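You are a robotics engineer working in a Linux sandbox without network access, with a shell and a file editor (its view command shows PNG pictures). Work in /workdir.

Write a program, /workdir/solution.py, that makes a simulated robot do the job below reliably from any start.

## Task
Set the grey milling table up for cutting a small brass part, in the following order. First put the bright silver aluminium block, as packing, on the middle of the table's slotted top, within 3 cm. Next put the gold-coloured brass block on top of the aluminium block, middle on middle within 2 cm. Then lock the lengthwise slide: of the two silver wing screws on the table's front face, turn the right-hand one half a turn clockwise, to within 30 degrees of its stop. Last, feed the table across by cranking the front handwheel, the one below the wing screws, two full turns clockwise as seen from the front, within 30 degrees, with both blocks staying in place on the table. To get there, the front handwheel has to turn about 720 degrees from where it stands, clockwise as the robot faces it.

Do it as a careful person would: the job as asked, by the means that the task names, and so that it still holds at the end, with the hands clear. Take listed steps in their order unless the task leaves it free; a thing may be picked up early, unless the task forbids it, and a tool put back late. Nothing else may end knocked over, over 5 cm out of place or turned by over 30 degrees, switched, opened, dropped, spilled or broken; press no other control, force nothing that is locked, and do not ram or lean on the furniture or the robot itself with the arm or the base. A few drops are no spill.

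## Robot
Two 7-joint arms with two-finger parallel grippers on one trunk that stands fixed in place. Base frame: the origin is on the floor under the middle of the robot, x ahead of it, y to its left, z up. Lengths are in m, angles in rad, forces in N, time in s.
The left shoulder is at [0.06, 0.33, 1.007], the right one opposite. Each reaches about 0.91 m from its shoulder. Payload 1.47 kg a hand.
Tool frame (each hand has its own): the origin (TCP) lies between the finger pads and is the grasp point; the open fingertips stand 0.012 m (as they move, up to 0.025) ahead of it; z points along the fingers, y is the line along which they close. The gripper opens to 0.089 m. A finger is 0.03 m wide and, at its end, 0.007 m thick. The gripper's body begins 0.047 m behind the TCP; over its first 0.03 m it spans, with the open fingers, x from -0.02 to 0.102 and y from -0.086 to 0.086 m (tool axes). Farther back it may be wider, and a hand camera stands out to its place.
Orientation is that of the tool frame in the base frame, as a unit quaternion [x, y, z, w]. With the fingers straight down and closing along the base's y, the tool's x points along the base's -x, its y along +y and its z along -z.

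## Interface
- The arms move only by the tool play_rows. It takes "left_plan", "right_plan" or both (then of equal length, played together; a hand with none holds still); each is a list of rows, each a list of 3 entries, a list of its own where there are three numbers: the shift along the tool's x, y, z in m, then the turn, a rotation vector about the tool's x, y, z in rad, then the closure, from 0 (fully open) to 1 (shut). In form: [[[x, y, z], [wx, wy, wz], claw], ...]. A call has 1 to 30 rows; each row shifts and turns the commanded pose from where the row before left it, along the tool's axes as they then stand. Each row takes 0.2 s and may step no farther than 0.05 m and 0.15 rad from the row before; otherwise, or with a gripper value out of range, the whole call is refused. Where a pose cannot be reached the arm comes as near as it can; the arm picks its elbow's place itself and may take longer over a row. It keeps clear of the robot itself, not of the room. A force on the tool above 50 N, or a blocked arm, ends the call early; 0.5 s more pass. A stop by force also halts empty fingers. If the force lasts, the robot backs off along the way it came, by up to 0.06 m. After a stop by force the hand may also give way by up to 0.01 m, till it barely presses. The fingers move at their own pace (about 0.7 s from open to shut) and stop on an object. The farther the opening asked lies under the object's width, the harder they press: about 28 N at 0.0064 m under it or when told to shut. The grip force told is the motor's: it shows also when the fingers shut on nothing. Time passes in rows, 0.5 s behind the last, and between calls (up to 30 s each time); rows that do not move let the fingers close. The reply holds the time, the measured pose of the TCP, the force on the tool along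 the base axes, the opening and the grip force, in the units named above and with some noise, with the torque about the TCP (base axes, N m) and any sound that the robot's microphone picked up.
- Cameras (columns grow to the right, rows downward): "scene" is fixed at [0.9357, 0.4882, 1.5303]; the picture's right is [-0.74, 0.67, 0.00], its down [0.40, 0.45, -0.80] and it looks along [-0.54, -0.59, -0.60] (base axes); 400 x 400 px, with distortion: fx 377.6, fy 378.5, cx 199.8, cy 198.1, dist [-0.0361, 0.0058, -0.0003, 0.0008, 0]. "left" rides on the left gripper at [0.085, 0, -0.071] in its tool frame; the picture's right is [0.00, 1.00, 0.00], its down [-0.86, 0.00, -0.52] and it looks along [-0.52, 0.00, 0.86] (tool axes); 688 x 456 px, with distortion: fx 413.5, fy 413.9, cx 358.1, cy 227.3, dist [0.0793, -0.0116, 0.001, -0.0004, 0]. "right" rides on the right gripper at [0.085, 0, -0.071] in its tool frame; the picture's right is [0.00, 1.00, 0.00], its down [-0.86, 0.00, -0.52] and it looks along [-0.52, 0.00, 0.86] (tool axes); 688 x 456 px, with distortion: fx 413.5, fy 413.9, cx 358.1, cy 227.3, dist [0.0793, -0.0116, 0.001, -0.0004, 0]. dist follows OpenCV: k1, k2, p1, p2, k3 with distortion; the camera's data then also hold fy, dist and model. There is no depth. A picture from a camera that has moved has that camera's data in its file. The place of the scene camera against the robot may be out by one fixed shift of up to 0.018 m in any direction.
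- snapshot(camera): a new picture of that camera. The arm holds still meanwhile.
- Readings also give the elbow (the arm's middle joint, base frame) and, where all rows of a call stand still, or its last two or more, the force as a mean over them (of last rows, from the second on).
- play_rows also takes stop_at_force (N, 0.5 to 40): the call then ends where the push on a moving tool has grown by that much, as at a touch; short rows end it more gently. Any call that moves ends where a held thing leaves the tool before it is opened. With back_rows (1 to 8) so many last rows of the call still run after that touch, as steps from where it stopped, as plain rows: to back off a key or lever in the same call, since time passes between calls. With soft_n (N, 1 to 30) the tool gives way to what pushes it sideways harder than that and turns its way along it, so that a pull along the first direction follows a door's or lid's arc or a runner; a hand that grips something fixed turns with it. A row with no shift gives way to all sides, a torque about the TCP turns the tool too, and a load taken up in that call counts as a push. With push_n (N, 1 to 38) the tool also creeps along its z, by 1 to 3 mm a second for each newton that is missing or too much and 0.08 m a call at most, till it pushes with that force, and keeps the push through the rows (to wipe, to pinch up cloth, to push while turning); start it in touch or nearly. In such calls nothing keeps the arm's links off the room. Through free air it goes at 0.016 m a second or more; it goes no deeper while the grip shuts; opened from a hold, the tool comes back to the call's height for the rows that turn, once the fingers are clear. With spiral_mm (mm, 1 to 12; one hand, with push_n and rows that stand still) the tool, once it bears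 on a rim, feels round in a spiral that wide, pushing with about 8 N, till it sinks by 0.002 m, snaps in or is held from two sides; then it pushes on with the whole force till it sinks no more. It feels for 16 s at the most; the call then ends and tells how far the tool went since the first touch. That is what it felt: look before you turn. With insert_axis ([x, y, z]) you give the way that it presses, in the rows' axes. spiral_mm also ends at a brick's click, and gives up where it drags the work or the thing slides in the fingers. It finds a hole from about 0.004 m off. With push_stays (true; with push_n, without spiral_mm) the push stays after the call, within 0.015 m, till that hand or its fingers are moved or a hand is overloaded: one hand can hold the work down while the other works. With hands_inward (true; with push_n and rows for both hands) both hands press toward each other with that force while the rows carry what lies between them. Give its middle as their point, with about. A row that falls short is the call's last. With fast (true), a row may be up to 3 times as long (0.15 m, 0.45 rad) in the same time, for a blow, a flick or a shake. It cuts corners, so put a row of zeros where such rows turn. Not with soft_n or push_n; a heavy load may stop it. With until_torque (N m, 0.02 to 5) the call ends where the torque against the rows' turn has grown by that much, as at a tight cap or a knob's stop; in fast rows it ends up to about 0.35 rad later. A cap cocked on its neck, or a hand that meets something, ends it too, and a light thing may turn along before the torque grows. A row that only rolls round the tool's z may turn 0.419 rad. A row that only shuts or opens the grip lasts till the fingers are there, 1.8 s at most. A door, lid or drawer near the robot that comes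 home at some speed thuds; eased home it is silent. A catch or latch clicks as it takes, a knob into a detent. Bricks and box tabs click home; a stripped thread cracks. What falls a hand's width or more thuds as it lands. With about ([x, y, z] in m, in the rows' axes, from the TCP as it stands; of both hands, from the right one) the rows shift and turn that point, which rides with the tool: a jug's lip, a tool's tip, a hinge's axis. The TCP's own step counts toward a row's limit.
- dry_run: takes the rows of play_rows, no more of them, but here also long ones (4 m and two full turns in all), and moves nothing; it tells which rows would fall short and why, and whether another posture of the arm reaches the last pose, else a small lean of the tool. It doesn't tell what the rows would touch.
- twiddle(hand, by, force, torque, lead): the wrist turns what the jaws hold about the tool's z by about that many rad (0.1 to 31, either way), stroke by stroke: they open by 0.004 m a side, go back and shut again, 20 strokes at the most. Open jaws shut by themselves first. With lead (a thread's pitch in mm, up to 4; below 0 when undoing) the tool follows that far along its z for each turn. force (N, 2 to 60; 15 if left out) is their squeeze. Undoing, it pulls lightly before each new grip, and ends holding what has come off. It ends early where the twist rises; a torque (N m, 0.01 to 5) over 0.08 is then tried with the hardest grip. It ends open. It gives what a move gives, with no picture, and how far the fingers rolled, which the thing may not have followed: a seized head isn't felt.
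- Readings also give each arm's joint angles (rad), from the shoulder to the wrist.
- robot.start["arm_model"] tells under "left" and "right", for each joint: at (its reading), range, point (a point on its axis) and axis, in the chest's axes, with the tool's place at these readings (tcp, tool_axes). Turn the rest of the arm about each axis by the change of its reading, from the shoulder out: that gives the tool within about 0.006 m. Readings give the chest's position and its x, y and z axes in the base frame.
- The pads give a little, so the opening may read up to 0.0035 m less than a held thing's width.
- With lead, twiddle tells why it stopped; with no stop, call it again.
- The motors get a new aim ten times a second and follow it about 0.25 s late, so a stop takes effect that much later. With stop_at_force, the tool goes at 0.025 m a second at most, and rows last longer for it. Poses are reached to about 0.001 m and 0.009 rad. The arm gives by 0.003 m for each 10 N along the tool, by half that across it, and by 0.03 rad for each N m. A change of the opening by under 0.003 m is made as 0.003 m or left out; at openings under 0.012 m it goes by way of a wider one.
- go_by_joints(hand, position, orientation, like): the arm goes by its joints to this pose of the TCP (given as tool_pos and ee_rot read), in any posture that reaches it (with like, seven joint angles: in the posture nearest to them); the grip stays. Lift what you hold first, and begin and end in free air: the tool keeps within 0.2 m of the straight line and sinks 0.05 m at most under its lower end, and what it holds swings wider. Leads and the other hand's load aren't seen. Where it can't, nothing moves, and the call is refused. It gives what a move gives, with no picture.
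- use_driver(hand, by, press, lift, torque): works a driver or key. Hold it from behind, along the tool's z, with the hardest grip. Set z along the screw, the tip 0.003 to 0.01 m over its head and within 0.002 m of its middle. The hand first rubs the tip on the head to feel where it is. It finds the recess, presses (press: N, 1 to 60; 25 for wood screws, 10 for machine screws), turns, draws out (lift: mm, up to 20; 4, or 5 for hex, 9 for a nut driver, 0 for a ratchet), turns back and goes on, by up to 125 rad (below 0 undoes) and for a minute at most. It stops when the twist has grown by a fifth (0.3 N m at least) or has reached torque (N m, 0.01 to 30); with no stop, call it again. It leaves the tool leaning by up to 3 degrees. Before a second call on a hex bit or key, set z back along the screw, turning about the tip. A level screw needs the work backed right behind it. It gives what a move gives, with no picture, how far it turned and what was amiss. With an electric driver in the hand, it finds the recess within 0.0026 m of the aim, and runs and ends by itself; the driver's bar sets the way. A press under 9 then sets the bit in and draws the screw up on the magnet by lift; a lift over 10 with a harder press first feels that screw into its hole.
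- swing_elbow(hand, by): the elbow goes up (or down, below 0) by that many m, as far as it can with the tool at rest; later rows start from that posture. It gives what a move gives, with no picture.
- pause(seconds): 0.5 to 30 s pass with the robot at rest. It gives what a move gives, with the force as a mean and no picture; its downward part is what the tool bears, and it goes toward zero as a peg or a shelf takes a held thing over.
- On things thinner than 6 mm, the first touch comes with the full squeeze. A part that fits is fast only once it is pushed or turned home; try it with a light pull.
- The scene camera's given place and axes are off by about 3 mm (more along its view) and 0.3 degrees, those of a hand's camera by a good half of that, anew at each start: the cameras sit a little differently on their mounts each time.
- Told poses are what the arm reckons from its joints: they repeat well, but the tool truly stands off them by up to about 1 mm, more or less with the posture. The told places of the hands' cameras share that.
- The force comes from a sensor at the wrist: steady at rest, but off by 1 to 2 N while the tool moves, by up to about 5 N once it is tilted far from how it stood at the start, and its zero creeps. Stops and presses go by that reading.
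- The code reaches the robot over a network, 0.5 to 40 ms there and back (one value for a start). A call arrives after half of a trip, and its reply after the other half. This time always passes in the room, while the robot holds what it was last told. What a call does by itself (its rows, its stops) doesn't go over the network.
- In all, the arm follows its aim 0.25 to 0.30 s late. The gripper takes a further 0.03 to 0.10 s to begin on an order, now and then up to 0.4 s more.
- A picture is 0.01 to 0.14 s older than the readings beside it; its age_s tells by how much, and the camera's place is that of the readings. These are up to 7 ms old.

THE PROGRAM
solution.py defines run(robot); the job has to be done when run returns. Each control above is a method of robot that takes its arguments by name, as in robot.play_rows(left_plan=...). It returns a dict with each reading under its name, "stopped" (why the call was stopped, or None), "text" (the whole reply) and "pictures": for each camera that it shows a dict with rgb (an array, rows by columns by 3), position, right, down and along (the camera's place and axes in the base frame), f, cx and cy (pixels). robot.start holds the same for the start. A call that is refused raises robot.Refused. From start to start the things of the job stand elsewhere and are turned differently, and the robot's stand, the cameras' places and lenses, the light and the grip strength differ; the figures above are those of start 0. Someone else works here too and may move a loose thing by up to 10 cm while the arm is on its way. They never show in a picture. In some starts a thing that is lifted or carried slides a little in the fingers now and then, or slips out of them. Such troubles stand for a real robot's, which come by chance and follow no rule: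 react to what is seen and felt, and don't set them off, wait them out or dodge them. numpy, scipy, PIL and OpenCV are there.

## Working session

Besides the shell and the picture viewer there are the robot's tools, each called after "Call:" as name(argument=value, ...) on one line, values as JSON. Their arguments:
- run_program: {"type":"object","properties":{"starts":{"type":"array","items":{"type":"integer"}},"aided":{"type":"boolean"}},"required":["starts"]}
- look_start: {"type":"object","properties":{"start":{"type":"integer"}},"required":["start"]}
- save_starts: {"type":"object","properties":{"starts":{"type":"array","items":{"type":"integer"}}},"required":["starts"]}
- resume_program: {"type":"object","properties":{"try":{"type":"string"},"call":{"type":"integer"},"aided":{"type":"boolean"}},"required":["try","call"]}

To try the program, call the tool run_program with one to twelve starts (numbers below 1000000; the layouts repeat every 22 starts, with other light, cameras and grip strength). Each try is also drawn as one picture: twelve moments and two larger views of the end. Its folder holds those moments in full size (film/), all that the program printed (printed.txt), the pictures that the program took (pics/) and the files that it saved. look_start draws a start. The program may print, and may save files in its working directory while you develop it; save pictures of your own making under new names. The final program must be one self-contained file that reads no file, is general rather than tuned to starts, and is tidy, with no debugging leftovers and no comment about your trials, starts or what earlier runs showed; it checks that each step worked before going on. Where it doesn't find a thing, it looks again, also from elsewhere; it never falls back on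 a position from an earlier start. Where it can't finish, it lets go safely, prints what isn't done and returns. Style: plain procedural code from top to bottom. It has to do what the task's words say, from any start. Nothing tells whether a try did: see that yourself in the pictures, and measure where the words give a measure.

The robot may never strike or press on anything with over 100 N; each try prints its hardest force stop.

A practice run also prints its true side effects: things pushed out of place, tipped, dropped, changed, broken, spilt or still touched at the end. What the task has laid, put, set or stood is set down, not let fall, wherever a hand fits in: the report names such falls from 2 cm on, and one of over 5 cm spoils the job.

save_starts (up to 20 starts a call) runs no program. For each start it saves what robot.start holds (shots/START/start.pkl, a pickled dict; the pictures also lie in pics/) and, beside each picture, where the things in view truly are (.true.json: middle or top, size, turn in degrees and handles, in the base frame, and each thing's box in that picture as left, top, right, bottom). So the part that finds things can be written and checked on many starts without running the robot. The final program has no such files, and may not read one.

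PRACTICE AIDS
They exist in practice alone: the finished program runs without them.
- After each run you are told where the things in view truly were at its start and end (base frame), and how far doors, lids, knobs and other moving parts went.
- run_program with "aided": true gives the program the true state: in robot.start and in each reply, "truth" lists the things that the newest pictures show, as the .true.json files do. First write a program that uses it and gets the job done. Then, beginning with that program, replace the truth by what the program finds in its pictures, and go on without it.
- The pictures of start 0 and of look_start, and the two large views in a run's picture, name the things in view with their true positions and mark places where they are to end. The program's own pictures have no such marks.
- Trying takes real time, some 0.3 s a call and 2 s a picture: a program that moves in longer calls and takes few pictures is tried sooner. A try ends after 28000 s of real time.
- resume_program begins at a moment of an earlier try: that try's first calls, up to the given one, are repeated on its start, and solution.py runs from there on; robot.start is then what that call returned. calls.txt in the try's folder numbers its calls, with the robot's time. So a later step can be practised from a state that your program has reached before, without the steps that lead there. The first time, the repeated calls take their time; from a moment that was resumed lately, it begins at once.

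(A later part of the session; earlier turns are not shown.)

Call:
run_program(starts=[200,201,202,203,204,205,206,207,208,209,210,211])

```text
start 200: the program ran to its end; ended at 221 s after 132 calls; force stops 0; side effects: none; picture: runs/020_start200/film.png
truly, at the start (base frame, m): aluminium block middle [0.498, -0.114, 0.895], turned 104.0 degrees; slotted table top top [0.715, 0.097, 1.012], turned -90.0 degrees; brass block middle [0.49, -0.004, 0.892], turned -90.0 degrees; right wing screw middle [0.614, 0.059, 0.981], turned to 0.0 degrees (shut 0.0, open 180.0); front handwheel middle [0.547, 0.111, 0.946], turned to -0.1 degrees (shut 0.0, open 360.0); front handwheel grip middle [0.504, 0.142, 0.934], turned to 0.0 degrees (shut 0.0, open 360.0); left wing screw middle [0.614, 0.15, 0.981], turned to 0.0 degrees (shut 0.0, open 180.0)
truly, at the end (base frame, m): aluminium block middle [0.721, 0.099, 1.027], turned 123.0 degrees; slotted table top top [0.721, 0.098, 1.012], turned -90.0 degrees; brass block middle [0.721, 0.099, 1.055], turned -32.0 degrees; right wing screw middle [0.619, 0.06, 0.981], turned to 164.0 degrees (shut 0.0, open 180.0); front handwheel middle [0.547, 0.112, 0.946], turned to 718.7 degrees (shut 0.0, open 360.0); small engine muffler middle [0.515, -0.432, 0.903], turned -118.0 degrees; digital caliper middle [0.561, 0.453, 0.884], turned -156.0 degrees; front handwheel grip middle [0.504, 0.142, 0.933], turned to 728.3 degrees (shut 0.0, open 360.0); steel bush middle [0.51, -0.21, 0.895], turned -90.0 degrees; left wing screw middle [0.62, 0.15, 0.981], turned to 0.0 degrees (shut 0.0, open 180.0)
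truly, parts that move: right wing screw turns from 0 (shut) to 180 (open) degrees: 0 at the start, 0 to 164 on the way, 164 at the end; front handwheel turns from 0 (shut) to 360 (open) degrees: -0.1 at the start, -0.1 to 718.7 on the way, 718.7 at the end; front handwheel grip turns from 0 (shut) to 360 (open) degrees: 0 at the start, 0 to 728.3 on the way, 728.3 at the end; left wing screw turns from 0 (shut) to 180 (open) degrees: 0 at the start, 0 to 0 on the way, 0 at the end; short bolt's clamp plate slides from 0 (shut) to 66 (open) mm: 11 at the start, 11 to 11 on the way, 11 at the end; long bolt's clamp plate slides from 0 (shut) to 76 (open) mm: 31.5 at the start, 31.5 to 32.4 on the way, 32.4 at the end; caliper slider slides from 0 (shut) to 150 (open) mm: 0 at the start, 0 to 0 on the way, 0 at the end; end handwheel turns from 0 (shut) to 360 (open) degrees: 0 at the start, 0 to 0.1 on the way, 0.1 at the end
Blocks stacked: aluminium 2 mm off the table's middle, brass 0 mm off the aluminium's.
Right wing screw turned by 166 degrees.
Front wheel turned by 719 degrees.
Blocks stacked: aluminium 2 mm off the table's middle, brass 1 mm off the aluminium's.

start 201: the program ran to its end; ended at 219 s after 135 calls; force stops 0; side effects: none; picture: runs/020_start201/film.png
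truly, at the start (base frame, m): aluminium block middle [0.51, -0.15, 0.895], turned -90.0 degrees; slotted table top top [0.715, 0.047, 1.012], turned -90.0 degrees; brass block middle [0.504, -0.046, 0.892], turned -90.0 degrees; right wing screw middle [0.614, 0.009, 0.981], turned to 0.0 degrees (shut 0.0, open 180.0); front handwheel middle [0.547, 0.061, 0.946], turned to -0.1 degrees (shut 0.0, open 360.0); steel bush middle [0.51, -0.26, 0.895], turned -90.0 degrees; front handwheel grip middle [0.504, 0.092, 0.934], turned to 0.0 degrees (shut 0.0, open 360.0); left wing screw middle [0.614, 0.1, 0.981], turned to 0.0 degrees (shut 0.0, open 180.0); end handwheel middle [0.714, -0.228, 0.989], turned to 0.0 degrees (shut 0.0, open 360.0)
truly, at the end (base frame, m): aluminium block middle [0.721, 0.047, 1.027], turned -60.0 degrees; slotted table top top [0.72, 0.047, 1.012], turned -90.0 degrees; brass block middle [0.72, 0.048, 1.055], turned -125.0 degrees; right wing screw middle [0.619, 0.009, 0.981], turned to 164.0 degrees (shut 0.0, open 180.0); front handwheel middle [0.547, 0.061, 0.946], turned to 720.1 degrees (shut 0.0, open 360.0); small engine muffler middle [0.515, -0.482, 0.903], turned -118.0 degrees; flange nut middle [0.539, 0.45, 0.89], turned 77.0 degrees; short clamp bolt middle [0.543, 0.466, 0.891], turned 77.0 degrees; digital caliper middle [0.561, 0.403, 0.884], turned -156.0 degrees; steel bush middle [0.51, -0.26, 0.895], turned -90.0 degrees; flange nut middle [0.62, 0.348, 0.895], turned -70.0 degrees; long bolt's clamp plate middle [0.629, 0.351, 0.897], slid to 0.0329 (shut 0.0, open 0.076); long clamp bolt middle [0.627, 0.35, 0.896], turned -70.0 degrees; caliper slider middle [0.636, 0.425, 0.889], slid to 0.0 (shut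 0.0, open 0.15)
truly, parts that move: right wing screw turns from 0 (shut) to 180 (open) degrees: 0 at the start, 0 to 164 on the way, 164 at the end; front handwheel turns from 0 (shut) to 360 (open) degrees: -0.1 at the start, -1.3 to 720.1 on the way, 720.1 at the end; front handwheel grip turns from 0 (shut) to 360 (open) degrees: 0 at the start, -3.1 to 717.8 on the way, 717.1 at the end; left wing screw turns from 0 (shut) to 180 (open) degrees: 0 at the start, 0 to 0 on the way, 0 at the end; end handwheel turns from 0 (shut) to 360 (open) degrees: 0 at the start, 0 to 0.1 on the way, 0.1 at the end; short bolt's clamp plate slides from 0 (shut) to 66 (open) mm: 11 at the start, 11 to 11 on the way, 11 at the end; long bolt's clamp plate slides from 0 (shut) to 76 (open) mm: 31.5 at the start, 31.5 to 32.9 on the way, 32.9 at the end; caliper slider slides from 0 (shut) to 150 (open) mm: 0 at the start, 0 to 0 on the way, 0 at the end
Blocks stacked: aluminium 2 mm off the table's middle, brass 2 mm off the aluminium's.
Right wing screw turned by 165 degrees.
Front wheel turned by 720 degrees.
Blocks stacked: aluminium 1 mm off the table's middle, brass 1 mm off the aluminium's.

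start 202: the program ran to its end; ended at 228 s after 134 calls; force stops 0; side effects: none; picture: runs/020_start202/film.png
truly, at the start (base frame, m): aluminium block middle [0.51, -0.2, 0.895], turned -90.0 degrees; slotted table top top [0.715, -0.003, 1.012], turned -90.0 degrees; brass block middle [0.493, -0.115, 0.892], turned -90.0 degrees; right wing screw middle [0.613, -0.041, 0.981], turned to 0.0 degrees (shut 0.0, open 180.0); front handwheel middle [0.547, 0.011, 0.946], turned to -0.1 degrees (shut 0.0, open 360.0); front handwheel grip middle [0.504, 0.042, 0.934], turned to 0.0 degrees (shut 0.0, open 360.0); steel bush middle [0.51, -0.31, 0.895], turned -90.0 degrees; left wing screw middle [0.614, 0.05, 0.981], turned to 0.0 degrees (shut 0.0, open 180.0)
truly, at the end (base frame, m): aluminium block middle [0.721, -0.005, 1.027], turned -64.0 degrees; slotted table top top [0.721, -0.003, 1.012], turned -90.0 degrees; brass block middle [0.719, -0.006, 1.054], turned -39.0 degrees; right wing screw middle [0.62, -0.041, 0.981], turned to 163.2 degrees (shut 0.0, open 180.0); front handwheel middle [0.547, 0.011, 0.946], turned to 720.7 degrees (shut 0.0, open 360.0); small engine muffler middle [0.515, -0.532, 0.903], turned -118.0 degrees; flange nut middle [0.539, 0.4, 0.89], turned 77.0 degrees; short clamp bolt middle [0.543, 0.416, 0.891], turned 77.0 degrees; short bolt's clamp plate middle [0.56, 0.431, 0.892], slid to 0.011 (shut 0.0, open 0.066); steel bush middle [0.51, -0.31, 0.895], turned -90.0 degrees; digital caliper middle [0.561, 0.353, 0.884], turned -156.0 degrees; small plastic bag middle [0.606, 0.541, 0.883]; caliper slider middle [0.636, 0.375, 0.889], slid to 0.0 (shut 0.0, open 0.15); large brass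 washer middle [0.621, 0.494, 0.881], turned -90.0 degrees; long clamp bolt middle [0.627, 0.3, 0.896], turned -70.0 degrees; pink grinding wheel middle [0.671, 0.579, 0.94], turned to -0.0 degrees (shut 0.0, open 360.0)
truly, parts that move: right wing screw turns from 0 (shut) to 180 (open) degrees: 0 at the start, 0 to 163.2 on the way, 163.2 at the end; front handwheel turns from 0 (shut) to 360 (open) degrees: -0.1 at the start, -0.7 to 720.7 on the way, 720.7 at the end; front handwheel grip turns from 0 (shut) to 360 (open) degrees: 0 at the start, -0.7 to 721 on the way, 721 at the end; left wing screw turns from 0 (shut) to 180 (open) degrees: 0 at the start, 0 to 0 on the way, 0 at the end; short bolt's clamp plate slides from 0 (shut) to 66 (open) mm: 11 at the start, 11 to 11 on the way, 11 at the end; caliper slider slides from 0 (shut) to 150 (open) mm: 0 at the start, 0 to 0 on the way, 0 at the end; slotted table slides from -95 (shut) to 115 (open) mm: -0 at the start, -0 to -0 on the way, -0 at the end; saddle slides from -25 (shut) to 75 (open) mm: -0 at the start, -0 to 6 on the way, 6 at the end
Blocks stacked: aluminium 2 mm off the table's middle, brass 2 mm off the aluminium's.
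Right wing screw turned by 165 degrees.
Front wheel turned by 720 degrees.
Blocks stacked: aluminium 2 mm off the table's middle, brass 1 mm off the aluminium's.

start 203: the program ran to its end; ended at 224 s after 135 calls; force stops 0; side effects: none; picture: runs/020_start203/film.png
truly, at the start (base frame, m): aluminium block middle [0.56, -0.15, 0.895], turned -90.0 degrees; slotted table top top [0.765, 0.047, 1.012], turned -90.0 degrees; brass block middle [0.577, -0.04, 0.892], turned -90.0 degrees; right wing screw middle [0.664, 0.009, 0.981], turned to 0.0 degrees (shut 0.0, open 180.0); front handwheel middle [0.597, 0.061, 0.946], turned to -0.1 degrees (shut 0.0, open 360.0); steel bush middle [0.56, -0.26, 0.895], turned -90.0 degrees; front handwheel grip middle [0.554, 0.092, 0.934], turned to 0.0 degrees (shut 0.0, open 360.0); left wing screw middle [0.664, 0.1, 0.981], turned to 0.0 degrees (shut 0.0, open 180.0)
truly, at the end (base frame, m): aluminium block middle [0.771, 0.046, 1.027], turned -62.0 degrees; slotted table top top [0.771, 0.047, 1.012], turned -90.0 degrees; brass block middle [0.771, 0.046, 1.055], turned -127.0 degrees; right wing screw middle [0.669, 0.009, 0.981], turned to 164.2 degrees (shut 0.0, open 180.0); front handwheel middle [0.597, 0.061, 0.946], turned to 722.1 degrees (shut 0.0, open 360.0); small engine muffler middle [0.565, -0.482, 0.903], turned -118.0 degrees; flange nut middle [0.589, 0.45, 0.89], turned 77.0 degrees; short clamp bolt middle [0.593, 0.466, 0.891], turned 77.0 degrees; short bolt's clamp plate middle [0.61, 0.481, 0.892], slid to 0.011 (shut 0.0, open 0.066); steel bush middle [0.56, -0.26, 0.895], turned -90.0 degrees; digital caliper middle [0.611, 0.403, 0.884],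 turned -156.0 degrees
truly, parts that move: right wing screw turns from 0 (shut) to 180 (open) degrees: 0 at the start, 0 to 164.2 on the way, 164.2 at the end; front handwheel turns from 0 (shut) to 360 (open) degrees: -0.1 at the start, -0.2 to 722.1 on the way, 722.1 at the end; front handwheel grip turns from 0 (shut) to 360 (open) degrees: 0 at the start, 0 to 722.5 on the way, 722.3 at the end; left wing screw turns from 0 (shut) to 180 (open) degrees: 0 at the start, 0 to 0 on the way, 0 at the end; short bolt's clamp plate slides from 0 (shut) to 66 (open) mm: 11 at the start, 11 to 11 on the way, 11 at the end; end handwheel turns from 0 (shut) to 360 (open) degrees: 0 at the start, 0 to 0.1 on the way, 0.1 at the end; slotted table slides from -95 (shut) to 115 (open) mm: -0 at the start, -0 to -0 on the way, -0 at the end; saddle slides from -25 (shut) to 75 (open) mm: -0 at the start, -0 to 6 on the way, 6 at the end
Blocks stacked: aluminium 0 mm off the table's middle, brass 1 mm off the aluminium's.
Right wing screw turned by 166 degrees.
Front wheel turned by 722 degrees.
Blocks stacked: aluminium 0 mm off the table's middle, brass 1 mm off the aluminium's.

start 204: the program ran to its end; ended at 224 s after 135 calls; force stops 0; side effects: none; picture: runs/020_start204/film.png
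truly, at the start (base frame, m): aluminium block middle [0.529, -0.206, 0.895], turned -162.0 degrees; slotted table top top [0.715, -0.003, 1.012], turned -90.0 degrees; brass block middle [0.51, -0.11, 0.892], turned -90.0 degrees; right wing screw middle [0.613, -0.041, 0.981], turned to 0.0 degrees (shut 0.0, open 180.0); front handwheel middle [0.547, 0.011, 0.946], turned to -0.1 degrees (shut 0.0, open 360.0); front handwheel grip middle [0.504, 0.042, 0.934], turned to 0.0 degrees (shut 0.0, open 360.0); steel bush middle [0.51, -0.31, 0.895], turned -90.0 degrees; left wing screw middle [0.614, 0.05, 0.981], turned to 0.0 degrees (shut 0.0, open 180.0)
truly, at the end (base frame, m): aluminium block middle [0.721, -0.001, 1.027], turned -154.0 degrees; slotted table top top [0.72, -0.003, 1.012], turned -90.0 degrees; brass block middle [0.721, 0.0, 1.054], turned -38.0 degrees; right wing screw middle [0.619, -0.04, 0.981], turned to 164.1 degrees (shut 0.0, open 180.0); front handwheel middle [0.547, 0.012, 0.946], turned to 720.6 degrees (shut 0.0, open 360.0); small engine muffler middle [0.515, -0.532, 0.903], turned -118.0 degrees; short clamp bolt middle [0.543, 0.416, 0.891], turned 77.0 degrees; steel bush middle [0.51, -0.31, 0.895], turned -90.0 degrees; digital caliper middle [0.561, 0.353, 0.884], turned -156.0 degrees; thread tape spool middle [0.8, 0.484, 1.175], turned -90.0 degrees; flange nut middle [0.62, 0.298, 0.895], turned -70.0 degrees; long bolt's clamp plate middle [0.629, 0.301, 0.897], slid to 0.0326 (shut 0.0, open 0.076); long clamp bolt middle [0.627, 0.3, 0.896], turned -70.0 degrees; end handwheel middle [0.72, -0.278, 0.989], turned to 0.1 degrees (shut 0.0, open 360.0)
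truly, parts that move: right wing screw turns from 0 (shut) to 180 (open) degrees: 0 at the start, 0 to 164.1 on the way, 164.1 at the end; front handwheel turns from 0 (shut) to 360 (open) degrees: -0.1 at the start, -0.1 to 720.6 on the way, 720.6 at the end; front handwheel grip turns from 0 (shut) to 360 (open) degrees: 0 at the start, 0 to 720.3 on the way, 720.3 at the end; left wing screw turns from 0 (shut) to 180 (open) degrees: 0 at the start, 0 to 0 on the way, 0 at the end; short bolt's clamp plate slides from 0 (shut) to 66 (open) mm: 11 at the start, 11 to 11 on the way, 11 at the end; caliper slider slides from 0 (shut) to 150 (open) mm: 0 at the start, 0 to 0 on the way, 0 at the end; slotted table slides from -95 (shut) to 115 (open) mm: -0 at the start, -0 to -0 on the way, -0 at the end; saddle slides from -25 (shut) to 75 (open) mm: -0 at the start, -0 to 6 on the way, 6 at the end
Blocks stacked: aluminium 3 mm off the table's middle, brass 1 mm off the aluminium's.
Right wing screw turned by 159 degrees.
Front wheel turned by 721 degrees.
Blocks stacked: aluminium 3 mm off the table's middle, brass 1 mm off the aluminium's.

start 205: the program ran to its end; ended at 223 s after 135 calls; force stops 0; side effects: none; picture: runs/020_start205/film.png
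truly, at the start (base frame, m): aluminium block middle [0.504, -0.087, 0.895], turned -100.0 degrees; slotted table top top [0.715, 0.097, 1.012], turned -90.0 degrees; brass block middle [0.524, -0.015, 0.892], turned -90.0 degrees; right wing screw middle [0.614, 0.059, 0.981], turned to 0.0 degrees (shut 0.0, open 180.0); front handwheel middle [0.547, 0.111, 0.946], turned to -0.1 degrees (shut 0.0, open 360.0); front handwheel grip middle [0.504, 0.142, 0.934], turned to 0.0 degrees (shut 0.0, open 360.0); left wing screw middle [0.614, 0.15, 0.981], turned to 0.0 degrees (shut 0.0, open 180.0); steel bush middle [0.51, -0.21, 0.895], turned -90.0 degrees; slotted table middle [0.715, 0.089, 0.995], slid to -0.0 (shut -0.095, open 0.115); end handwheel middle [0.715, -0.178, 0.989], turned to 0.0 degrees (shut 0.0, open 360.0); long board middle [0.638, 0.054, 0.897], turned -90.0 degrees; saddle middle [0.714, 0.106, 0.966], slid to -0.0 (shut -0.025, open 0.075)
truly, at the end (base frame, m): aluminium block middle [0.721, 0.096, 1.027], turned -57.0 degrees; slotted table top top [0.721, 0.097, 1.012], turned -90.0 degrees; brass block middle [0.72, 0.097, 1.054], turned -32.0 degrees; right wing screw middle [0.62, 0.059, 0.981], turned to 165.2 degrees (shut 0.0, open 180.0); front handwheel middle [0.547, 0.111, 0.946], turned to 719.1 degrees (shut 0.0, open 360.0); small engine muffler middle [0.515, -0.432, 0.903], turned -118.0 degrees; flange nut middle [0.539, 0.5, 0.89], turned 77.0 degrees; short clamp bolt middle [0.542, 0.516, 0.891], turned 77.0 degrees; digital caliper middle [0.561, 0.453, 0.884], turned -156.0 degrees; short bolt's clamp plate middle [0.56, 0.532, 0.892], slid to 0.011 (shut 0.0, open 0.066); long clamp bolt middle [0.627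, 0.4, 0.896], turned -70.0 degrees; front handwheel grip middle [0.504, 0.141, 0.934], turned to 716.2 degrees (shut 0.0, open 360.0); steel bush middle [0.51, -0.21, 0.895], turned -90.0 degrees; left wing screw middle [0.62, 0.15, 0.981], turned to 0.0 degrees (shut 0.0, open 180.0)
truly, parts that move: right wing screw turns from 0 (shut) to 180 (open) degrees: 0 at the start, 0 to 165.2 on the way, 165.2 at the end; front handwheel turns from 0 (shut) to 360 (open) degrees: -0.1 at the start, -1 to 719.1 on the way, 719.1 at the end; front handwheel grip turns from 0 (shut) to 360 (open) degrees: 0 at the start, -2.4 to 717.2 on the way, 716.2 at the end; left wing screw turns from 0 (shut) to 180 (open) degrees: 0 at the start, 0 to 0 on the way, 0 at the end; slotted table slides from -95 (shut) to 115 (open) mm: -0 at the start, -0 to -0 on the way, -0 at the end; end handwheel turns from 0 (shut) to 360 (open) degrees: 0 at the start, 0 to 0.1 on the way, 0.1 at the end; saddle slides from -25 (shut) to 75 (open) mm: -0 at the start, -0 to 6 on the way, 6 at the end; short bolt's clamp plate slides from 0 (shut) to 66 (open) mm: 11 at the start, 11 to 11 on the way, 11 at the end
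Blocks stacked: aluminium 1 mm off the table's middle, brass 1 mm off the aluminium's.
Right wing screw turned by 165 degrees.
Front wheel turned by 718 degrees.
Blocks stacked: aluminium 1 mm off the table's middle, brass 1 mm off the aluminium's.

start 206: the program ran to its end; ended at 222 s after 135 calls; force stops 0; side effects: none; picture: runs/020_start206/film.png
truly, at the start (base frame, m): aluminium block middle [0.496, -0.211, 0.895], turned -5.0 degrees; slotted table top top [0.715, -0.003, 1.012], turned -90.0 degrees; brass block middle [0.51, -0.11, 0.892], turned -90.0 degrees; right wing screw middle [0.613, -0.041, 0.981], turned to 0.0 degrees (shut 0.0, open 180.0); front handwheel middle [0.547, 0.011, 0.946], turned to -0.1 degrees (shut 0.0, open 360.0); front handwheel grip middle [0.504, 0.042, 0.934], turned to 0.0 degrees (shut 0.0, open 360.0); left wing screw middle [0.614, 0.05, 0.981], turned to 0.0 degrees (shut 0.0, open 180.0); slotted table middle [0.715, -0.011, 0.995], slid to -0.0 (shut -0.095, open 0.115); saddle middle [0.714, 0.005, 0.966], slid to -0.0 (shut -0.025, open 0.075); long board middle [0.637, -0.046, 0.897], turned -90.0 degrees; nylon offcut middle [0.531, 0.342, 0.881], turned -65.0 degrees; cross slide table middle [0.693, 0.005, 0.94], turned -90.0 degrees; flange nut middle [0.62, 0.298, 0.895], turned -70.0 degrees; long bolt's clamp plate middle [0.63, 0.301, 0.898], slid to 0.0315 (shut 0.0, open 0.076); long clamp bolt middle [0.627, 0.3, 0.896], turned -70.0 degrees
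truly, at the end (base frame, m): aluminium block middle [0.721, -0.003, 1.027], turned 26.0 degrees; slotted table top top [0.721, -0.003, 1.012], turned -90.0 degrees; brass block middle [0.72, -0.001, 1.054], turned -38.0 degrees; right wing screw middle [0.62, -0.04, 0.981], turned to 164.1 degrees (shut 0.0, open 180.0); front handwheel middle [0.547, 0.012, 0.946], turned to 718.0 degrees (shut 0.0, open 360.0); small engine muffler middle [0.515, -0.532, 0.903], turned -118.0 degrees; flange nut middle [0.539, 0.4, 0.89], turned 77.0 degrees; short clamp bolt middle [0.543, 0.416, 0.891], turned 77.0 degrees; short bolt's clamp plate middle [0.56, 0.431, 0.892], slid to 0.011 (shut 0.0, open 0.066); steel bush middle [0.51, -0.31, 0.895], turned -90.0 degrees; digital caliper middle [0.561, 0.353, 0.884], turned -156.0 degrees; caliper slider middle [0.636, 0.375, 0.889], slid to 0.0 (shut 0.0, open 0.15); small plastic bag middle [0.606, 0.541, 0.883]; large brass washer middle [0.621, 0.494, 0.881], turned -90.0 degrees
truly, parts that move: right wing screw turns from 0 (shut) to 180 (open) degrees: 0 at the start, 0 to 164.1 on the way, 164.1 at the end; front handwheel turns from 0 (shut) to 360 (open) degrees: -0.1 at the start, -0.1 to 718 on the way, 718 at the end; front handwheel grip turns from 0 (shut) to 360 (open) degrees: 0 at the start, 0 to 717.6 on the way, 717.5 at the end; left wing screw turns from 0 (shut) to 180 (open) degrees: 0 at the start, 0 to 0 on the way, 0 at the end; slotted table slides from -95 (shut) to 115 (open) mm: -0 at the start, -0 to -0 on the way, -0 at the end; saddle slides from -25 (shut) to 75 (open) mm: -0 at the start, -0 to 6 on the way, 6 at the end; long bolt's clamp plate slides from 0 (shut) to 76 (open) mm: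 31.5 at the start, 31.5 to 32.7 on the way, 32.7 at the end; short bolt's clamp plate slides from 0 (shut) to 66 (open) mm: 11 at the start, 11 to 11 on the way, 11 at the end
Blocks stacked: aluminium 1 mm off the table's middle, brass 2 mm off the aluminium's.
Right wing screw turned by 165 degrees.
Front wheel turned by 718 degrees.
Blocks stacked: aluminium 1 mm off the table's middle, brass 2 mm off the aluminium's.

start 207: the program ran to its end; ended at 218 s after 135 calls; force stops 0; side effects: none; picture: runs/020_start207/film.png
truly, at the start (base frame, m): aluminium block middle [0.501, -0.148, 0.895], turned -170.0 degrees; slotted table top top [0.715, 0.047, 1.012], turned -90.0 degrees; brass block middle [0.51, -0.06, 0.892], turned -90.0 degrees; right wing screw middle [0.614, 0.009, 0.981], turned to 0.0 degrees (shut 0.0, open 180.0); front handwheel middle [0.547, 0.061, 0.946], turned to -0.1 degrees (shut 0.0, open 360.0); steel bush middle [0.51, -0.26, 0.895], turned -90.0 degrees; front handwheel grip middle [0.504, 0.092, 0.934], turned to 0.0 degrees (shut 0.0, open 360.0); left wing screw middle [0.614, 0.1, 0.981], turned to 0.0 degrees (shut 0.0, open 180.0); end handwheel middle [0.714, -0.228, 0.989], turned to 0.0 degrees (shut 0.0, open 360.0); long board middle [0.638, 0.004, 0.897], turned -90.0 degrees
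truly, at the end (base frame, m): aluminium block middle [0.722, 0.047, 1.027], turned -150.0 degrees; slotted table top top [0.72, 0.047, 1.012], turned -90.0 degrees; brass block middle [0.721, 0.048, 1.054], turned -36.0 degrees; right wing screw middle [0.619, 0.009, 0.981], turned to 164.4 degrees (shut 0.0, open 180.0); front handwheel middle [0.547, 0.062, 0.946], turned to 719.8 degrees (shut 0.0, open 360.0); small engine muffler middle [0.515, -0.482, 0.903], turned -118.0 degrees; short clamp bolt middle [0.543, 0.466, 0.891], turned 77.0 degrees; digital caliper middle [0.561, 0.403, 0.884], turned -156.0 degrees; steel bush middle [0.51, -0.26, 0.895], turned -90.0 degrees; flange nut middle [0.62, 0.348, 0.895], turned -70.0 degrees; long bolt's clamp plate middle [0.629, 0.351, 0.897], slid to 0.0326 (shut 0.0, open 0.076); long clamp bolt middle [0.627, 0.35, 0.896], turned -70.0 degrees
truly, parts that move: right wing screw turns from 0 (shut) to 180 (open) degrees: 0 at the start, 0 to 164.4 on the way, 164.4 at the end; front handwheel turns from 0 (shut) to 360 (open) degrees: -0.1 at the start, -0.1 to 719.8 on the way, 719.8 at the end; front handwheel grip turns from 0 (shut) to 360 (open) degrees: 0 at the start, -0.2 to 719.2 on the way, 719.2 at the end; left wing screw turns from 0 (shut) to 180 (open) degrees: 0 at the start, 0 to 0 on the way, 0 at the end; end handwheel turns from 0 (shut) to 360 (open) degrees: 0 at the start, 0 to 0.1 on the way, 0.1 at the end; short bolt's clamp plate slides from 0 (shut) to 66 (open) mm: 11 at the start, 11 to 11 on the way, 11 at the end; long bolt's clamp plate slides from 0 (shut) to 76 (open) mm: 31.5 at the start, 31.5 to 32.6 on the way, 32.6 at the end; caliper slider slides from 0 (shut) to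 150 (open) mm: 0 at the start, 0 to 0 on the way, 0 at the end
Blocks stacked: aluminium 2 mm off the table's middle, brass 0 mm off the aluminium's.
Right wing screw turned by 166 degrees.
Front wheel turned by 719 degrees.
Blocks stacked: aluminium 1 mm off the table's middle, brass 0 mm off the aluminium's.

start 208: the program ran to its end; ended at 229 s after 137 calls; force stops 0; side effects: none; picture: runs/020_start208/film.png
truly, at the start (base frame, m): aluminium block middle [0.529, -0.217, 0.895], turned 72.0 degrees; slotted table top top [0.715, -0.003, 1.012], turned -90.0 degrees; brass block middle [0.51, -0.11, 0.892], turned -90.0 degrees; right wing screw middle [0.613, -0.041, 0.981], turned to 0.0 degrees (shut 0.0, open 180.0); front handwheel middle [0.547, 0.011, 0.946], turned to -0.1 degrees (shut 0.0, open 360.0); front handwheel grip middle [0.504, 0.042, 0.934], turned to 0.0 degrees (shut 0.0, open 360.0); steel bush middle [0.51, -0.31, 0.895], turned -90.0 degrees; left wing screw middle [0.614, 0.05, 0.981], turned to 0.0 degrees (shut 0.0, open 180.0); end handwheel middle [0.714, -0.278, 0.989], turned to 0.0 degrees (shut 0.0, open 360.0); long board middle [0.637, -0.046, 0.897], turned -90.0 degrees; slotted table middle [0.715, -0.011, 0.995], slid to -0.0 (shut -0.095, open 0.115); nylon offcut middle [0.531, 0.342, 0.881], turned -65.0 degrees
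truly, at the end (base frame, m): aluminium block middle [0.718, -0.002, 1.027], turned 117.0 degrees; slotted table top top [0.72, -0.003, 1.012], turned -90.0 degrees; brass block middle [0.718, -0.002, 1.055], turned -39.0 degrees; right wing screw middle [0.619, -0.04, 0.981], turned to 164.0 degrees (shut 0.0, open 180.0); front handwheel middle [0.547, 0.012, 0.946], turned to 720.0 degrees (shut 0.0, open 360.0); small engine muffler middle [0.515, -0.532, 0.903], turned -118.0 degrees; flange nut middle [0.539, 0.4, 0.89], turned 77.0 degrees; short clamp bolt middle [0.543, 0.416, 0.891], turned 77.0 degrees; short bolt's clamp plate middle [0.56, 0.431, 0.892], slid to 0.011 (shut 0.0, open 0.066); steel bush middle [0.51, -0.31, 0.895], turned -90.0 degrees; digital caliper middle [0.561, 0.353, 0.884], turned -156.0 degrees; small plastic bag middle [0.606, 0.541, 0.883]; caliper slider middle [0.636, 0.375, 0.889], slid to 0.0 (shut 0.0, open 0.15); large brass washer middle [0.621, 0.494, 0.881], turned -90.0 degrees; pink grinding wheel middle [0.671, 0.579, 0.94], turned to -0.0 degrees (shut 0.0, open 360.0); spanner middle [0.678, 0.434, 0.884], turned -22.0 degrees
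truly, parts that move: right wing screw turns from 0 (shut) to 180 (open) degrees: 0 at the start, 0 to 164 on the way, 164 at the end; front handwheel turns from 0 (shut) to 360 (open) degrees: -0.1 at the start, -0.1 to 720 on the way, 720 at the end; front handwheel grip turns from 0 (shut) to 360 (open) degrees: 0 at the start, -0.5 to 719.4 on the way, 719.4 at the end; left wing screw turns from 0 (shut) to 180 (open) degrees: 0 at the start, 0 to 0 on the way, 0 at the end; end handwheel turns from 0 (shut) to 360 (open) degrees: 0 at the start, 0 to 0.1 on the way, 0.1 at the end; slotted table slides from -95 (shut) to 115 (open) mm: -0 at the start, -0 to -0 on the way, -0 at the end; short bolt's clamp plate slides from 0 (shut) to 66 (open) mm: 11 at the start, 11 to 11 on the way, 11 at the end; caliper zero key slides from 0 (shut) to 1 (open) mm: -0 at the start, -0 to -0 on the way, -0 at the end
Blocks stacked: aluminium 2 mm off the table's middle, brass 2 mm off the aluminium's.
Right wing screw turned by 165 degrees.
Front wheel turned by 720 degrees.
Blocks stacked: aluminium 2 mm off the table's middle, brass 1 mm off the aluminium's.

start 209: the program ran to its end; ended at 224 s after 135 calls; force stops 0; side effects: none; picture: runs/020_start209/film.png
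truly, at the start (base frame, m): aluminium block middle [0.524, -0.115, 0.895], turned -55.0 degrees; slotted table top top [0.715, 0.097, 1.012], turned -90.0 degrees; brass block middle [0.537, -0.028, 0.892], turned -90.0 degrees; right wing screw middle [0.614, 0.059, 0.981], turned to 0.0 degrees (shut 0.0, open 180.0); front handwheel middle [0.547, 0.111, 0.946], turned to -0.1 degrees (shut 0.0, open 360.0); steel bush middle [0.51, -0.21, 0.895], turned -90.0 degrees; front handwheel grip middle [0.504, 0.142, 0.934], turned to 0.0 degrees (shut 0.0, open 360.0); left wing screw middle [0.614, 0.15, 0.981], turned to 0.0 degrees (shut 0.0, open 180.0); end handwheel middle [0.715, -0.178, 0.989], turned to 0.0 degrees (shut 0.0, open 360.0)
truly, at the end (base frame, m): aluminium block middle [0.72, 0.097, 1.027], turned -57.0 degrees; slotted table top top [0.72, 0.098, 1.012], turned -90.0 degrees; brass block middle [0.72, 0.097, 1.054], turned -32.0 degrees; right wing screw middle [0.619, 0.06, 0.981], turned to 164.3 degrees (shut 0.0, open 180.0); front handwheel middle [0.547, 0.112, 0.946], turned to 723.6 degrees (shut 0.0, open 360.0); small engine muffler middle [0.515, -0.432, 0.903], turned -118.0 degrees; digital caliper middle [0.561, 0.453, 0.884], turned -156.0 degrees; front handwheel grip middle [0.504, 0.143, 0.936], turned to 723.0 degrees (shut 0.0, open 360.0); steel bush middle [0.51, -0.21, 0.895], turned -90.0 degrees; left wing screw middle [0.619, 0.15, 0.981], turned to 0.0 degrees (shut 0.0, open 180.0)
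truly, parts that move: right wing screw turns from 0 (shut) to 180 (open) degrees: 0 at the start, 0 to 164.3 on the way, 164.3 at the end; front handwheel turns from 0 (shut) to 360 (open) degrees: -0.1 at the start, -0.1 to 723.6 on the way, 723.6 at the end; front handwheel grip turns from 0 (shut) to 360 (open) degrees: 0 at the start, 0 to 723 on the way, 723 at the end; left wing screw turns from 0 (shut) to 180 (open) degrees: 0 at the start, 0 to 0 on the way, 0 at the end; end handwheel turns from 0 (shut) to 360 (open) degrees: 0 at the start, 0 to 0.1 on the way, 0.1 at the end; short bolt's clamp plate slides from 0 (shut) to 66 (open) mm: 11 at the start, 11 to 11 on the way, 11 at the end; long bolt's clamp plate slides from 0 (shut) to 76 (open) mm: 31.5 at the start, 31.5 to 32.5 on the way, 32.5 at the end; caliper slider slides from 0 (shut) to 150 (open) mm: 0 at the start, 0 to 0 on the way, 0 at the end
Blocks stacked: aluminium 1 mm off the table's middle, brass 1 mm off the aluminium's.
Right wing screw turned by 164 degrees.
Front wheel turned by 724 degrees.
Blocks stacked: aluminium 0 mm off the table's middle, brass 0 mm off the aluminium's.

start 210: the program ran to its end; ended at 228 s after 135 calls; force stops 0; side effects: none; picture: runs/020_start210/film.png
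truly, at the start (base frame, m): aluminium block middle [0.592, -0.17, 0.895], turned -114.0 degrees; slotted table top top [0.765, 0.047, 1.012], turned -90.0 degrees; brass block middle [0.579, -0.046, 0.892], turned -90.0 degrees; right wing screw middle [0.664, 0.009, 0.981], turned to 0.0 degrees (shut 0.0, open 180.0); front handwheel middle [0.597, 0.061, 0.946], turned to -0.1 degrees (shut 0.0, open 360.0); front handwheel grip middle [0.554, 0.092, 0.934], turned to 0.0 degrees (shut 0.0, open 360.0); left wing screw middle [0.664, 0.1, 0.981], turned to 0.0 degrees (shut 0.0, open 180.0); steel bush middle [0.56, -0.26, 0.895], turned -90.0 degrees
truly, at the end (base frame, m): aluminium block middle [0.768, 0.044, 1.027], turned -62.0 degrees; slotted table top top [0.77, 0.047, 1.012], turned -90.0 degrees; brass block middle [0.769, 0.044, 1.055], turned -127.0 degrees; right wing screw middle [0.669, 0.009, 0.981], turned to 164.8 degrees (shut 0.0, open 180.0); front handwheel middle [0.597, 0.061, 0.946], turned to 718.8 degrees (shut 0.0, open 360.0); small engine muffler middle [0.565, -0.482, 0.903], turned -118.0 degrees; flange nut middle [0.589, 0.45, 0.89], turned 77.0 degrees; short clamp bolt middle [0.593, 0.466, 0.891], turned 77.0 degrees; short bolt's clamp plate middle [0.61, 0.481, 0.892], slid to 0.011 (shut 0.0, open 0.066); steel bush middle [0.56, -0.26, 0.895], turned -90.0 degrees; digital caliper middle [0.611, 0.403, 0.884], turned -156.0 degrees
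truly, parts that move: right wing screw turns from 0 (shut) to 180 (open) degrees: 0 at the start, 0 to 164.8 on the way, 164.8 at the end; front handwheel turns from 0 (shut) to 360 (open) degrees: -0.1 at the start, -0.8 to 718.8 on the way, 718.8 at the end; front handwheel grip turns from 0 (shut) to 360 (open) degrees: 0 at the start, -2 to 717.8 on the way, 715.6 at the end; left wing screw turns from 0 (shut) to 180 (open) degrees: 0 at the start, 0 to 0 on the way, 0 at the end; short bolt's clamp plate slides from 0 (shut) to 66 (open) mm: 11 at the start, 11 to 11 on the way, 11 at the end; end handwheel turns from 0 (shut) to 360 (open) degrees: 0 at the start, 0 to 0.1 on the way, 0.1 at the end; slotted table slides from -95 (shut) to 115 (open) mm: -0 at the start, -0 to -0 on the way, -0 at the end; saddle slides from -25 (shut) to 75 (open) mm: -0 at the start, -0 to 6 on the way, 6 at the end
Blocks stacked: aluminium 4 mm off the table's middle, brass 0 mm off the aluminium's.
Right wing screw turned by 165 degrees.
Front wheel turned by 718 degrees.
Blocks stacked: aluminium 4 mm off the table's middle, brass 0 mm off the aluminium's.

start 211: the program ran to its end; ended at 230 s after 134 calls; force stops 0; side effects: none; picture: runs/020_start211/film.png
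truly, at the start (base frame, m): aluminium block middle [0.526, -0.162, 0.895], turned -162.0 degrees; slotted table top top [0.715, 0.047, 1.012], turned -90.0 degrees; brass block middle [0.502, -0.055, 0.892], turned -90.0 degrees; right wing screw middle [0.614, 0.009, 0.981], turned to 0.0 degrees (shut 0.0, open 180.0); front handwheel middle [0.547, 0.061, 0.946], turned to -0.1 degrees (shut 0.0, open 360.0); steel bush middle [0.51, -0.26, 0.895], turned -90.0 degrees; front handwheel grip middle [0.504, 0.092, 0.934], turned to 0.0 degrees (shut 0.0, open 360.0); left wing screw middle [0.614, 0.1, 0.981], turned to 0.0 degrees (shut 0.0, open 180.0); end handwheel middle [0.714, -0.228, 0.989], turned to 0.0 degrees (shut 0.0, open 360.0); long board middle [0.638, 0.004, 0.897], turned -90.0 degrees; slotted table middle [0.715, 0.039, 0.995], slid to -0.0 (shut -0.095, open 0.115)
truly, at the end (base frame, m): aluminium block middle [0.72, 0.047, 1.027], turned -151.0 degrees; slotted table top top [0.721, 0.047, 1.012], turned -90.0 degrees; brass block middle [0.719, 0.046, 1.054], turned -35.0 degrees; right wing screw middle [0.62, 0.009, 0.981], turned to 165.4 degrees (shut 0.0, open 180.0); front handwheel middle [0.547, 0.061, 0.946], turned to 722.1 degrees (shut 0.0, open 360.0); small engine muffler middle [0.515, -0.482, 0.903], turned -118.0 degrees; flange nut middle [0.539, 0.45, 0.89], turned 77.0 degrees; short clamp bolt middle [0.543, 0.466, 0.891], turned 77.0 degrees; short bolt's clamp plate middle [0.56, 0.481, 0.892], slid to 0.011 (shut 0.0, open 0.066); digital caliper middle [0.561, 0.403, 0.884], turned -156.0 degrees; steel bush middle [0.51, -0.26, 0.895], turned -90.0 degrees; long clamp bolt middle [0.627, 0.35, 0.896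], turned -70.0 degrees; small plastic bag middle [0.606, 0.591, 0.883]
truly, parts that move: right wing screw turns from 0 (shut) to 180 (open) degrees: 0 at the start, 0 to 165.4 on the way, 165.4 at the end; front handwheel turns from 0 (shut) to 360 (open) degrees: -0.1 at the start, -0.1 to 722.1 on the way, 722.1 at the end; front handwheel grip turns from 0 (shut) to 360 (open) degrees: 0 at the start, 0 to 722 on the way, 720.7 at the end; left wing screw turns from 0 (shut) to 180 (open) degrees: 0 at the start, 0 to 0 on the way, 0 at the end; end handwheel turns from 0 (shut) to 360 (open) degrees: 0 at the start, 0 to 0.1 on the way, 0.1 at the end; slotted table slides from -95 (shut) to 115 (open) mm: -0 at the start, -0 to -0 on the way, -0 at the end; short bolt's clamp plate slides from 0 (shut) to 66 (open) mm: 11 at the start, 11 to 11 on the way, 11 at the end; long bolt's clamp plate slides from 0 (shut) to 76 (open) mm: 31.5 at the start, 31.5 to 32.8 on the way, 32.8 at the end
Blocks stacked: aluminium 1 mm off the table's middle, brass 2 mm off the aluminium's.
Right wing screw turned by 168 degrees.
Front wheel turned by 722 degrees.
Blocks stacked: aluminium 1 mm off the table's middle, brass 1 mm off the aluminium's.
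```

```bash
cd /workdir; python dev/sum.py 020; for d in runs/020_*; do grep -E 'fit_machine' $d/log.txt | sed -n '2p;5p' | sed 's/.*fit_machine//' | cut -c1-135; done
```

```text
020_start200 q6min 0.2 Fb.74 Fa.83 Ha.80 F- Fa.79 Fb.73 Hb.78 Ra.78 Fb.66 Pa.85 w170/0.85 w42/0.83 w156/0.79 c339/0.77 c338/0.78 Fb.66 Pa.83
020_start201 q6min 0.3 Fb.72 Fa.78 Ha.83 F- Fa.78 Fb.71 Hb.75 Ra.76 Fb.69 Pa.77 w171/0.86 w42/0.82 w156/0.82 c338/0.77 c338/0.77 Fb.71 Pa.77
020_start202 q6min 0.4 Fb.76 Fa.78 Ha.82 F- Fa.77 Fb.76 Hb.79 Ra.77 Fb.67 Pa.87 w171/0.83 w44/0.82 w156/0.81 c340/0.77 c340/0.77 Fb.69 Pa.87
020_start203 q6min 0.2 Fb.72 Fa.80 Ha.82 F- Fa.78 Fb.71 Hb.79 Ra.78 Fb.72 Pa.78 w170/0.85 w42/0.82 w156/0.78 c338/0.77 c340/0.77 Fb.72 Pa.79
020_start204 q6min 0.4 Fb.74 Fa.80 Ha.81 F- Fa.79 Fb.73 Hb.79 Ra.74 Fb.72 Pa.85 w177/0.85 w30/0.78 w156/0.78 c338/0.77 c339/0.77 Fb.73 Pa.87
020_start205 q6min 0.2 Fb.69 Fa.77 Ha.83 F- Fa.76 Fb.69 Hb.79 Ra.77 Fb.66 Pa.87 w172/0.84 w44/0.81 w158/0.79 c339/0.77 c337/0.78 Fb.66 Pa.85
020_start206 q6min 0.4 Fb.71 Fa.78 Ha.76 F- Fa.78 Fb.71 Hb.79 Ra.71 Fb.71 Pa.84 w171/0.84 w45/0.80 w156/0.80 c340/0.77 c338/0.77 Fb.72 Pa.82
020_start207 q6min 0.3 Fb.73 Fa.80 Ha.79 F- Fa.79 Fb.73 Hb.80 Ra.75 Fb.73 Pa.87 w170/0.85 w45/0.82 w156/0.79 c339/0.77 c338/0.77 Fb.73 Pa.87
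020_start208 q6min 0.4 Fb.72 Fa.76 Ha.84 F- Fa.78 Fb.69 Hb.77 Ra.77 Fb.66 Pa.83 w171/0.85 w44/0.80 w156/0.79 c336/0.77 c336/0.77 Fb.68 Pa.85
020_start209 q6min 0.2 Fb.70 Fa.80 Ha.85 F- Fa.79 Fb.71 Hb.79 Ra.80 Fb.68 Pa.86 w172/0.85 w44/0.80 w156/0.78 c337/0.77 c341/0.76 Fb.69 Pa.88
020_start210 q6min 0.2 Fb.73 Fa.77 Ha.69 F- Fa.80 Fb.72 Hb.77 Ra.78 Fb.74 Pa.81 w172/0.85 w44/0.81 w158/0.80 c338/0.77 c336/0.78 Fb.74 Pa.83
020_start211 q6min 0.3 Fb.72 Fa.77 Ha.79 F- Fa.77 Fb.71 Hb.78 Ra.70 Fb.68 Pa.86 w170/0.86 w44/0.83 w158/0.81 c339/0.77 c341/0.76 Fb.69 Pa.84
  [0.715, 0.098, 1.0108, 0.1337, 0.0001, 0.0001] [0.0006, 0.0009, -0.0011, 0.0014, -0.0034, 0.0038] 0.9293 (0.4s)
  [0.7141, 0.0977, 1.013, -0.1487, 0.0001, -0.0004] [0.0012, 0.0004, 0.0021, -0.0021, -0.0015, -0.0044] 0.9103 (0.4s)
  [0.7136, 0.0468, 1.0104, 0.0615, 0.0001, 0.0003] [-0.0016, 0.0001, 0.0021, -0.0012, 0.0003, 0.0015] 0.9239 (0.2s)
  [0.7127, 0.0455, 1.0118, -0.0288, 0.0001, 0.0002] [0.0012, -0.0003, -0.0026, 0.0003, 0.0, 0.0004] 0.8934 (0.2s)
  [0.7147, -0.0046, 1.0123, 0.0153, -0.0, 0.0006] [0.0015, 0.0001, -0.0014, 0.0035, -0.0007, -0.001] 0.9275 (0.2s)
  [0.7159, -0.0052, 1.01, 0.1813, -0.0001, 0.0013] [-0.0017, -0.0012, 0.0016, -0.0027, 0.0026, 0.0003] 0.8797 (0.4s)
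  [0.7644, 0.0474, 1.0092, 0.0505, 0.0001, 0.0001] [0.0014, 0.0001, 0.0009, -0.0035, 0.0008, 0.0007] 0.8983 (0.4s)
  [0.7638, 0.0465, 1.0124, -0.0146, -0.0, 0.0001] [-0.0009, 0.0002, -0.0004, -0.0002, -0.0014, 0.0011] 0.9028 (0.2s)
  [0.7145, -0.0032, 1.0109, 0.0961, 0.0001, 0.0004] [-0.0003, 0.0011, 0.0016, 0.0025, -0.0015, -0.0003] 0.9182 (0.3s)
  [0.7135, -0.0019, 1.0118, -0.0737, 0.0001, -0.0005] [0.0007, -0.0016, 0.0017, 0.0002, -0.0039, -0.0015] 0.8862 (0.3s)
  [0.7132, 0.096, 1.0109, 0.0643, 0.0, 0.0004] [0.0011, 0.0007, -0.004, 0.0007, 0.0023, 0.0004] 0.9189 (0.4s)
  [0.7145, 0.0956, 1.0125, -0.0114, 0.0001, 0.0004] [-0.0006, 0.0001, -0.0024, -0.0017, 0.0006, -0.0027] 0.9013 (0.4s)
  [0.7136, -0.0026, 1.0105, 0.0634, 0.0001, 0.0004] [0.0005, 0.0009, -0.0028, -0.0017, -0.0011, -0.0012] 0.9122 (0.2s)
  [0.7133, -0.0029, 1.0134, 0.0828, 0.0001, 0.0005] [0.001, 0.0013, 0.0016, -0.0018, 0.0018, -0.0028] 0.8743 (0.3s)
  [0.7142, 0.0478, 1.0104, 0.0503, -0.0, 0.0003] [0.0001, -0.0016, 0.0041, 0.0051, 0.0025, 0.0046] 0.922 (0.3s)
  [0.7123, 0.0466, 1.0123, -0.0245, 0.0001, 0.0002] [-0.0017, 0.0015, 0.0004, 0.0005, -0.0025, -0.0004] 0.888 (0.3s)
  [0.7135, -0.0043, 1.0129, 0.1706, 0.0002, 0.0003] [0.0017, 0.0027, -0.0015, -0.0041, 0.0034, 0.0066] 0.922 (0.2s)
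  [0.714, -0.0031, 1.0126, -0.1968, 0.0001, -0.0001] [-0.0006, -0.0001, 0.0055, 0.0004, -0.001, -0.0016] 0.9083 (0.2s)
  [0.7156, 0.0979, 1.0103, 0.0924, 0.0001, 0.0003] [-0.0002, -0.0015, 0.001, 0.0033, -0.0023, -0.0006] 0.9261 (0.2s)
  [0.7145, 0.0984, 1.0118, -0.0096, -0.0001, 0.0001] [0.0002, -0.0008, 0.0025, 0.0014, 0.0007, -0.0025] 0.9085 (0.4s)
  [0.7655, 0.0465, 1.0099, -0.0391, 0.0002, 0.0002] [0.0018, -0.0003, 0.0044, 0.0015, 0.0019, -0.0034] 0.9234 (0.4s)
  [0.7633, 0.0461, 1.0119, -0.0838, 0.0001, -0.0001] [0.0011, 0.0012, 0.0005, -0.0016, 0.0002, -0.0002] 0.875 (0.4s)
  [0.7146, 0.0471, 1.0116, 0.0454, 0.0001, 0.0004] [-0.0029, 0.0016, 0.0011, -0.0011, -0.002, -0.0014] 0.92 (0.3s)
  [0.7154, 0.0464, 1.0122, 0.0035, -0.0001, 0.0001] [0.0012, 0.0001, -0.0033, -0.0003, -0.0023, 0.0025] 0.9048 (0.3s)
```

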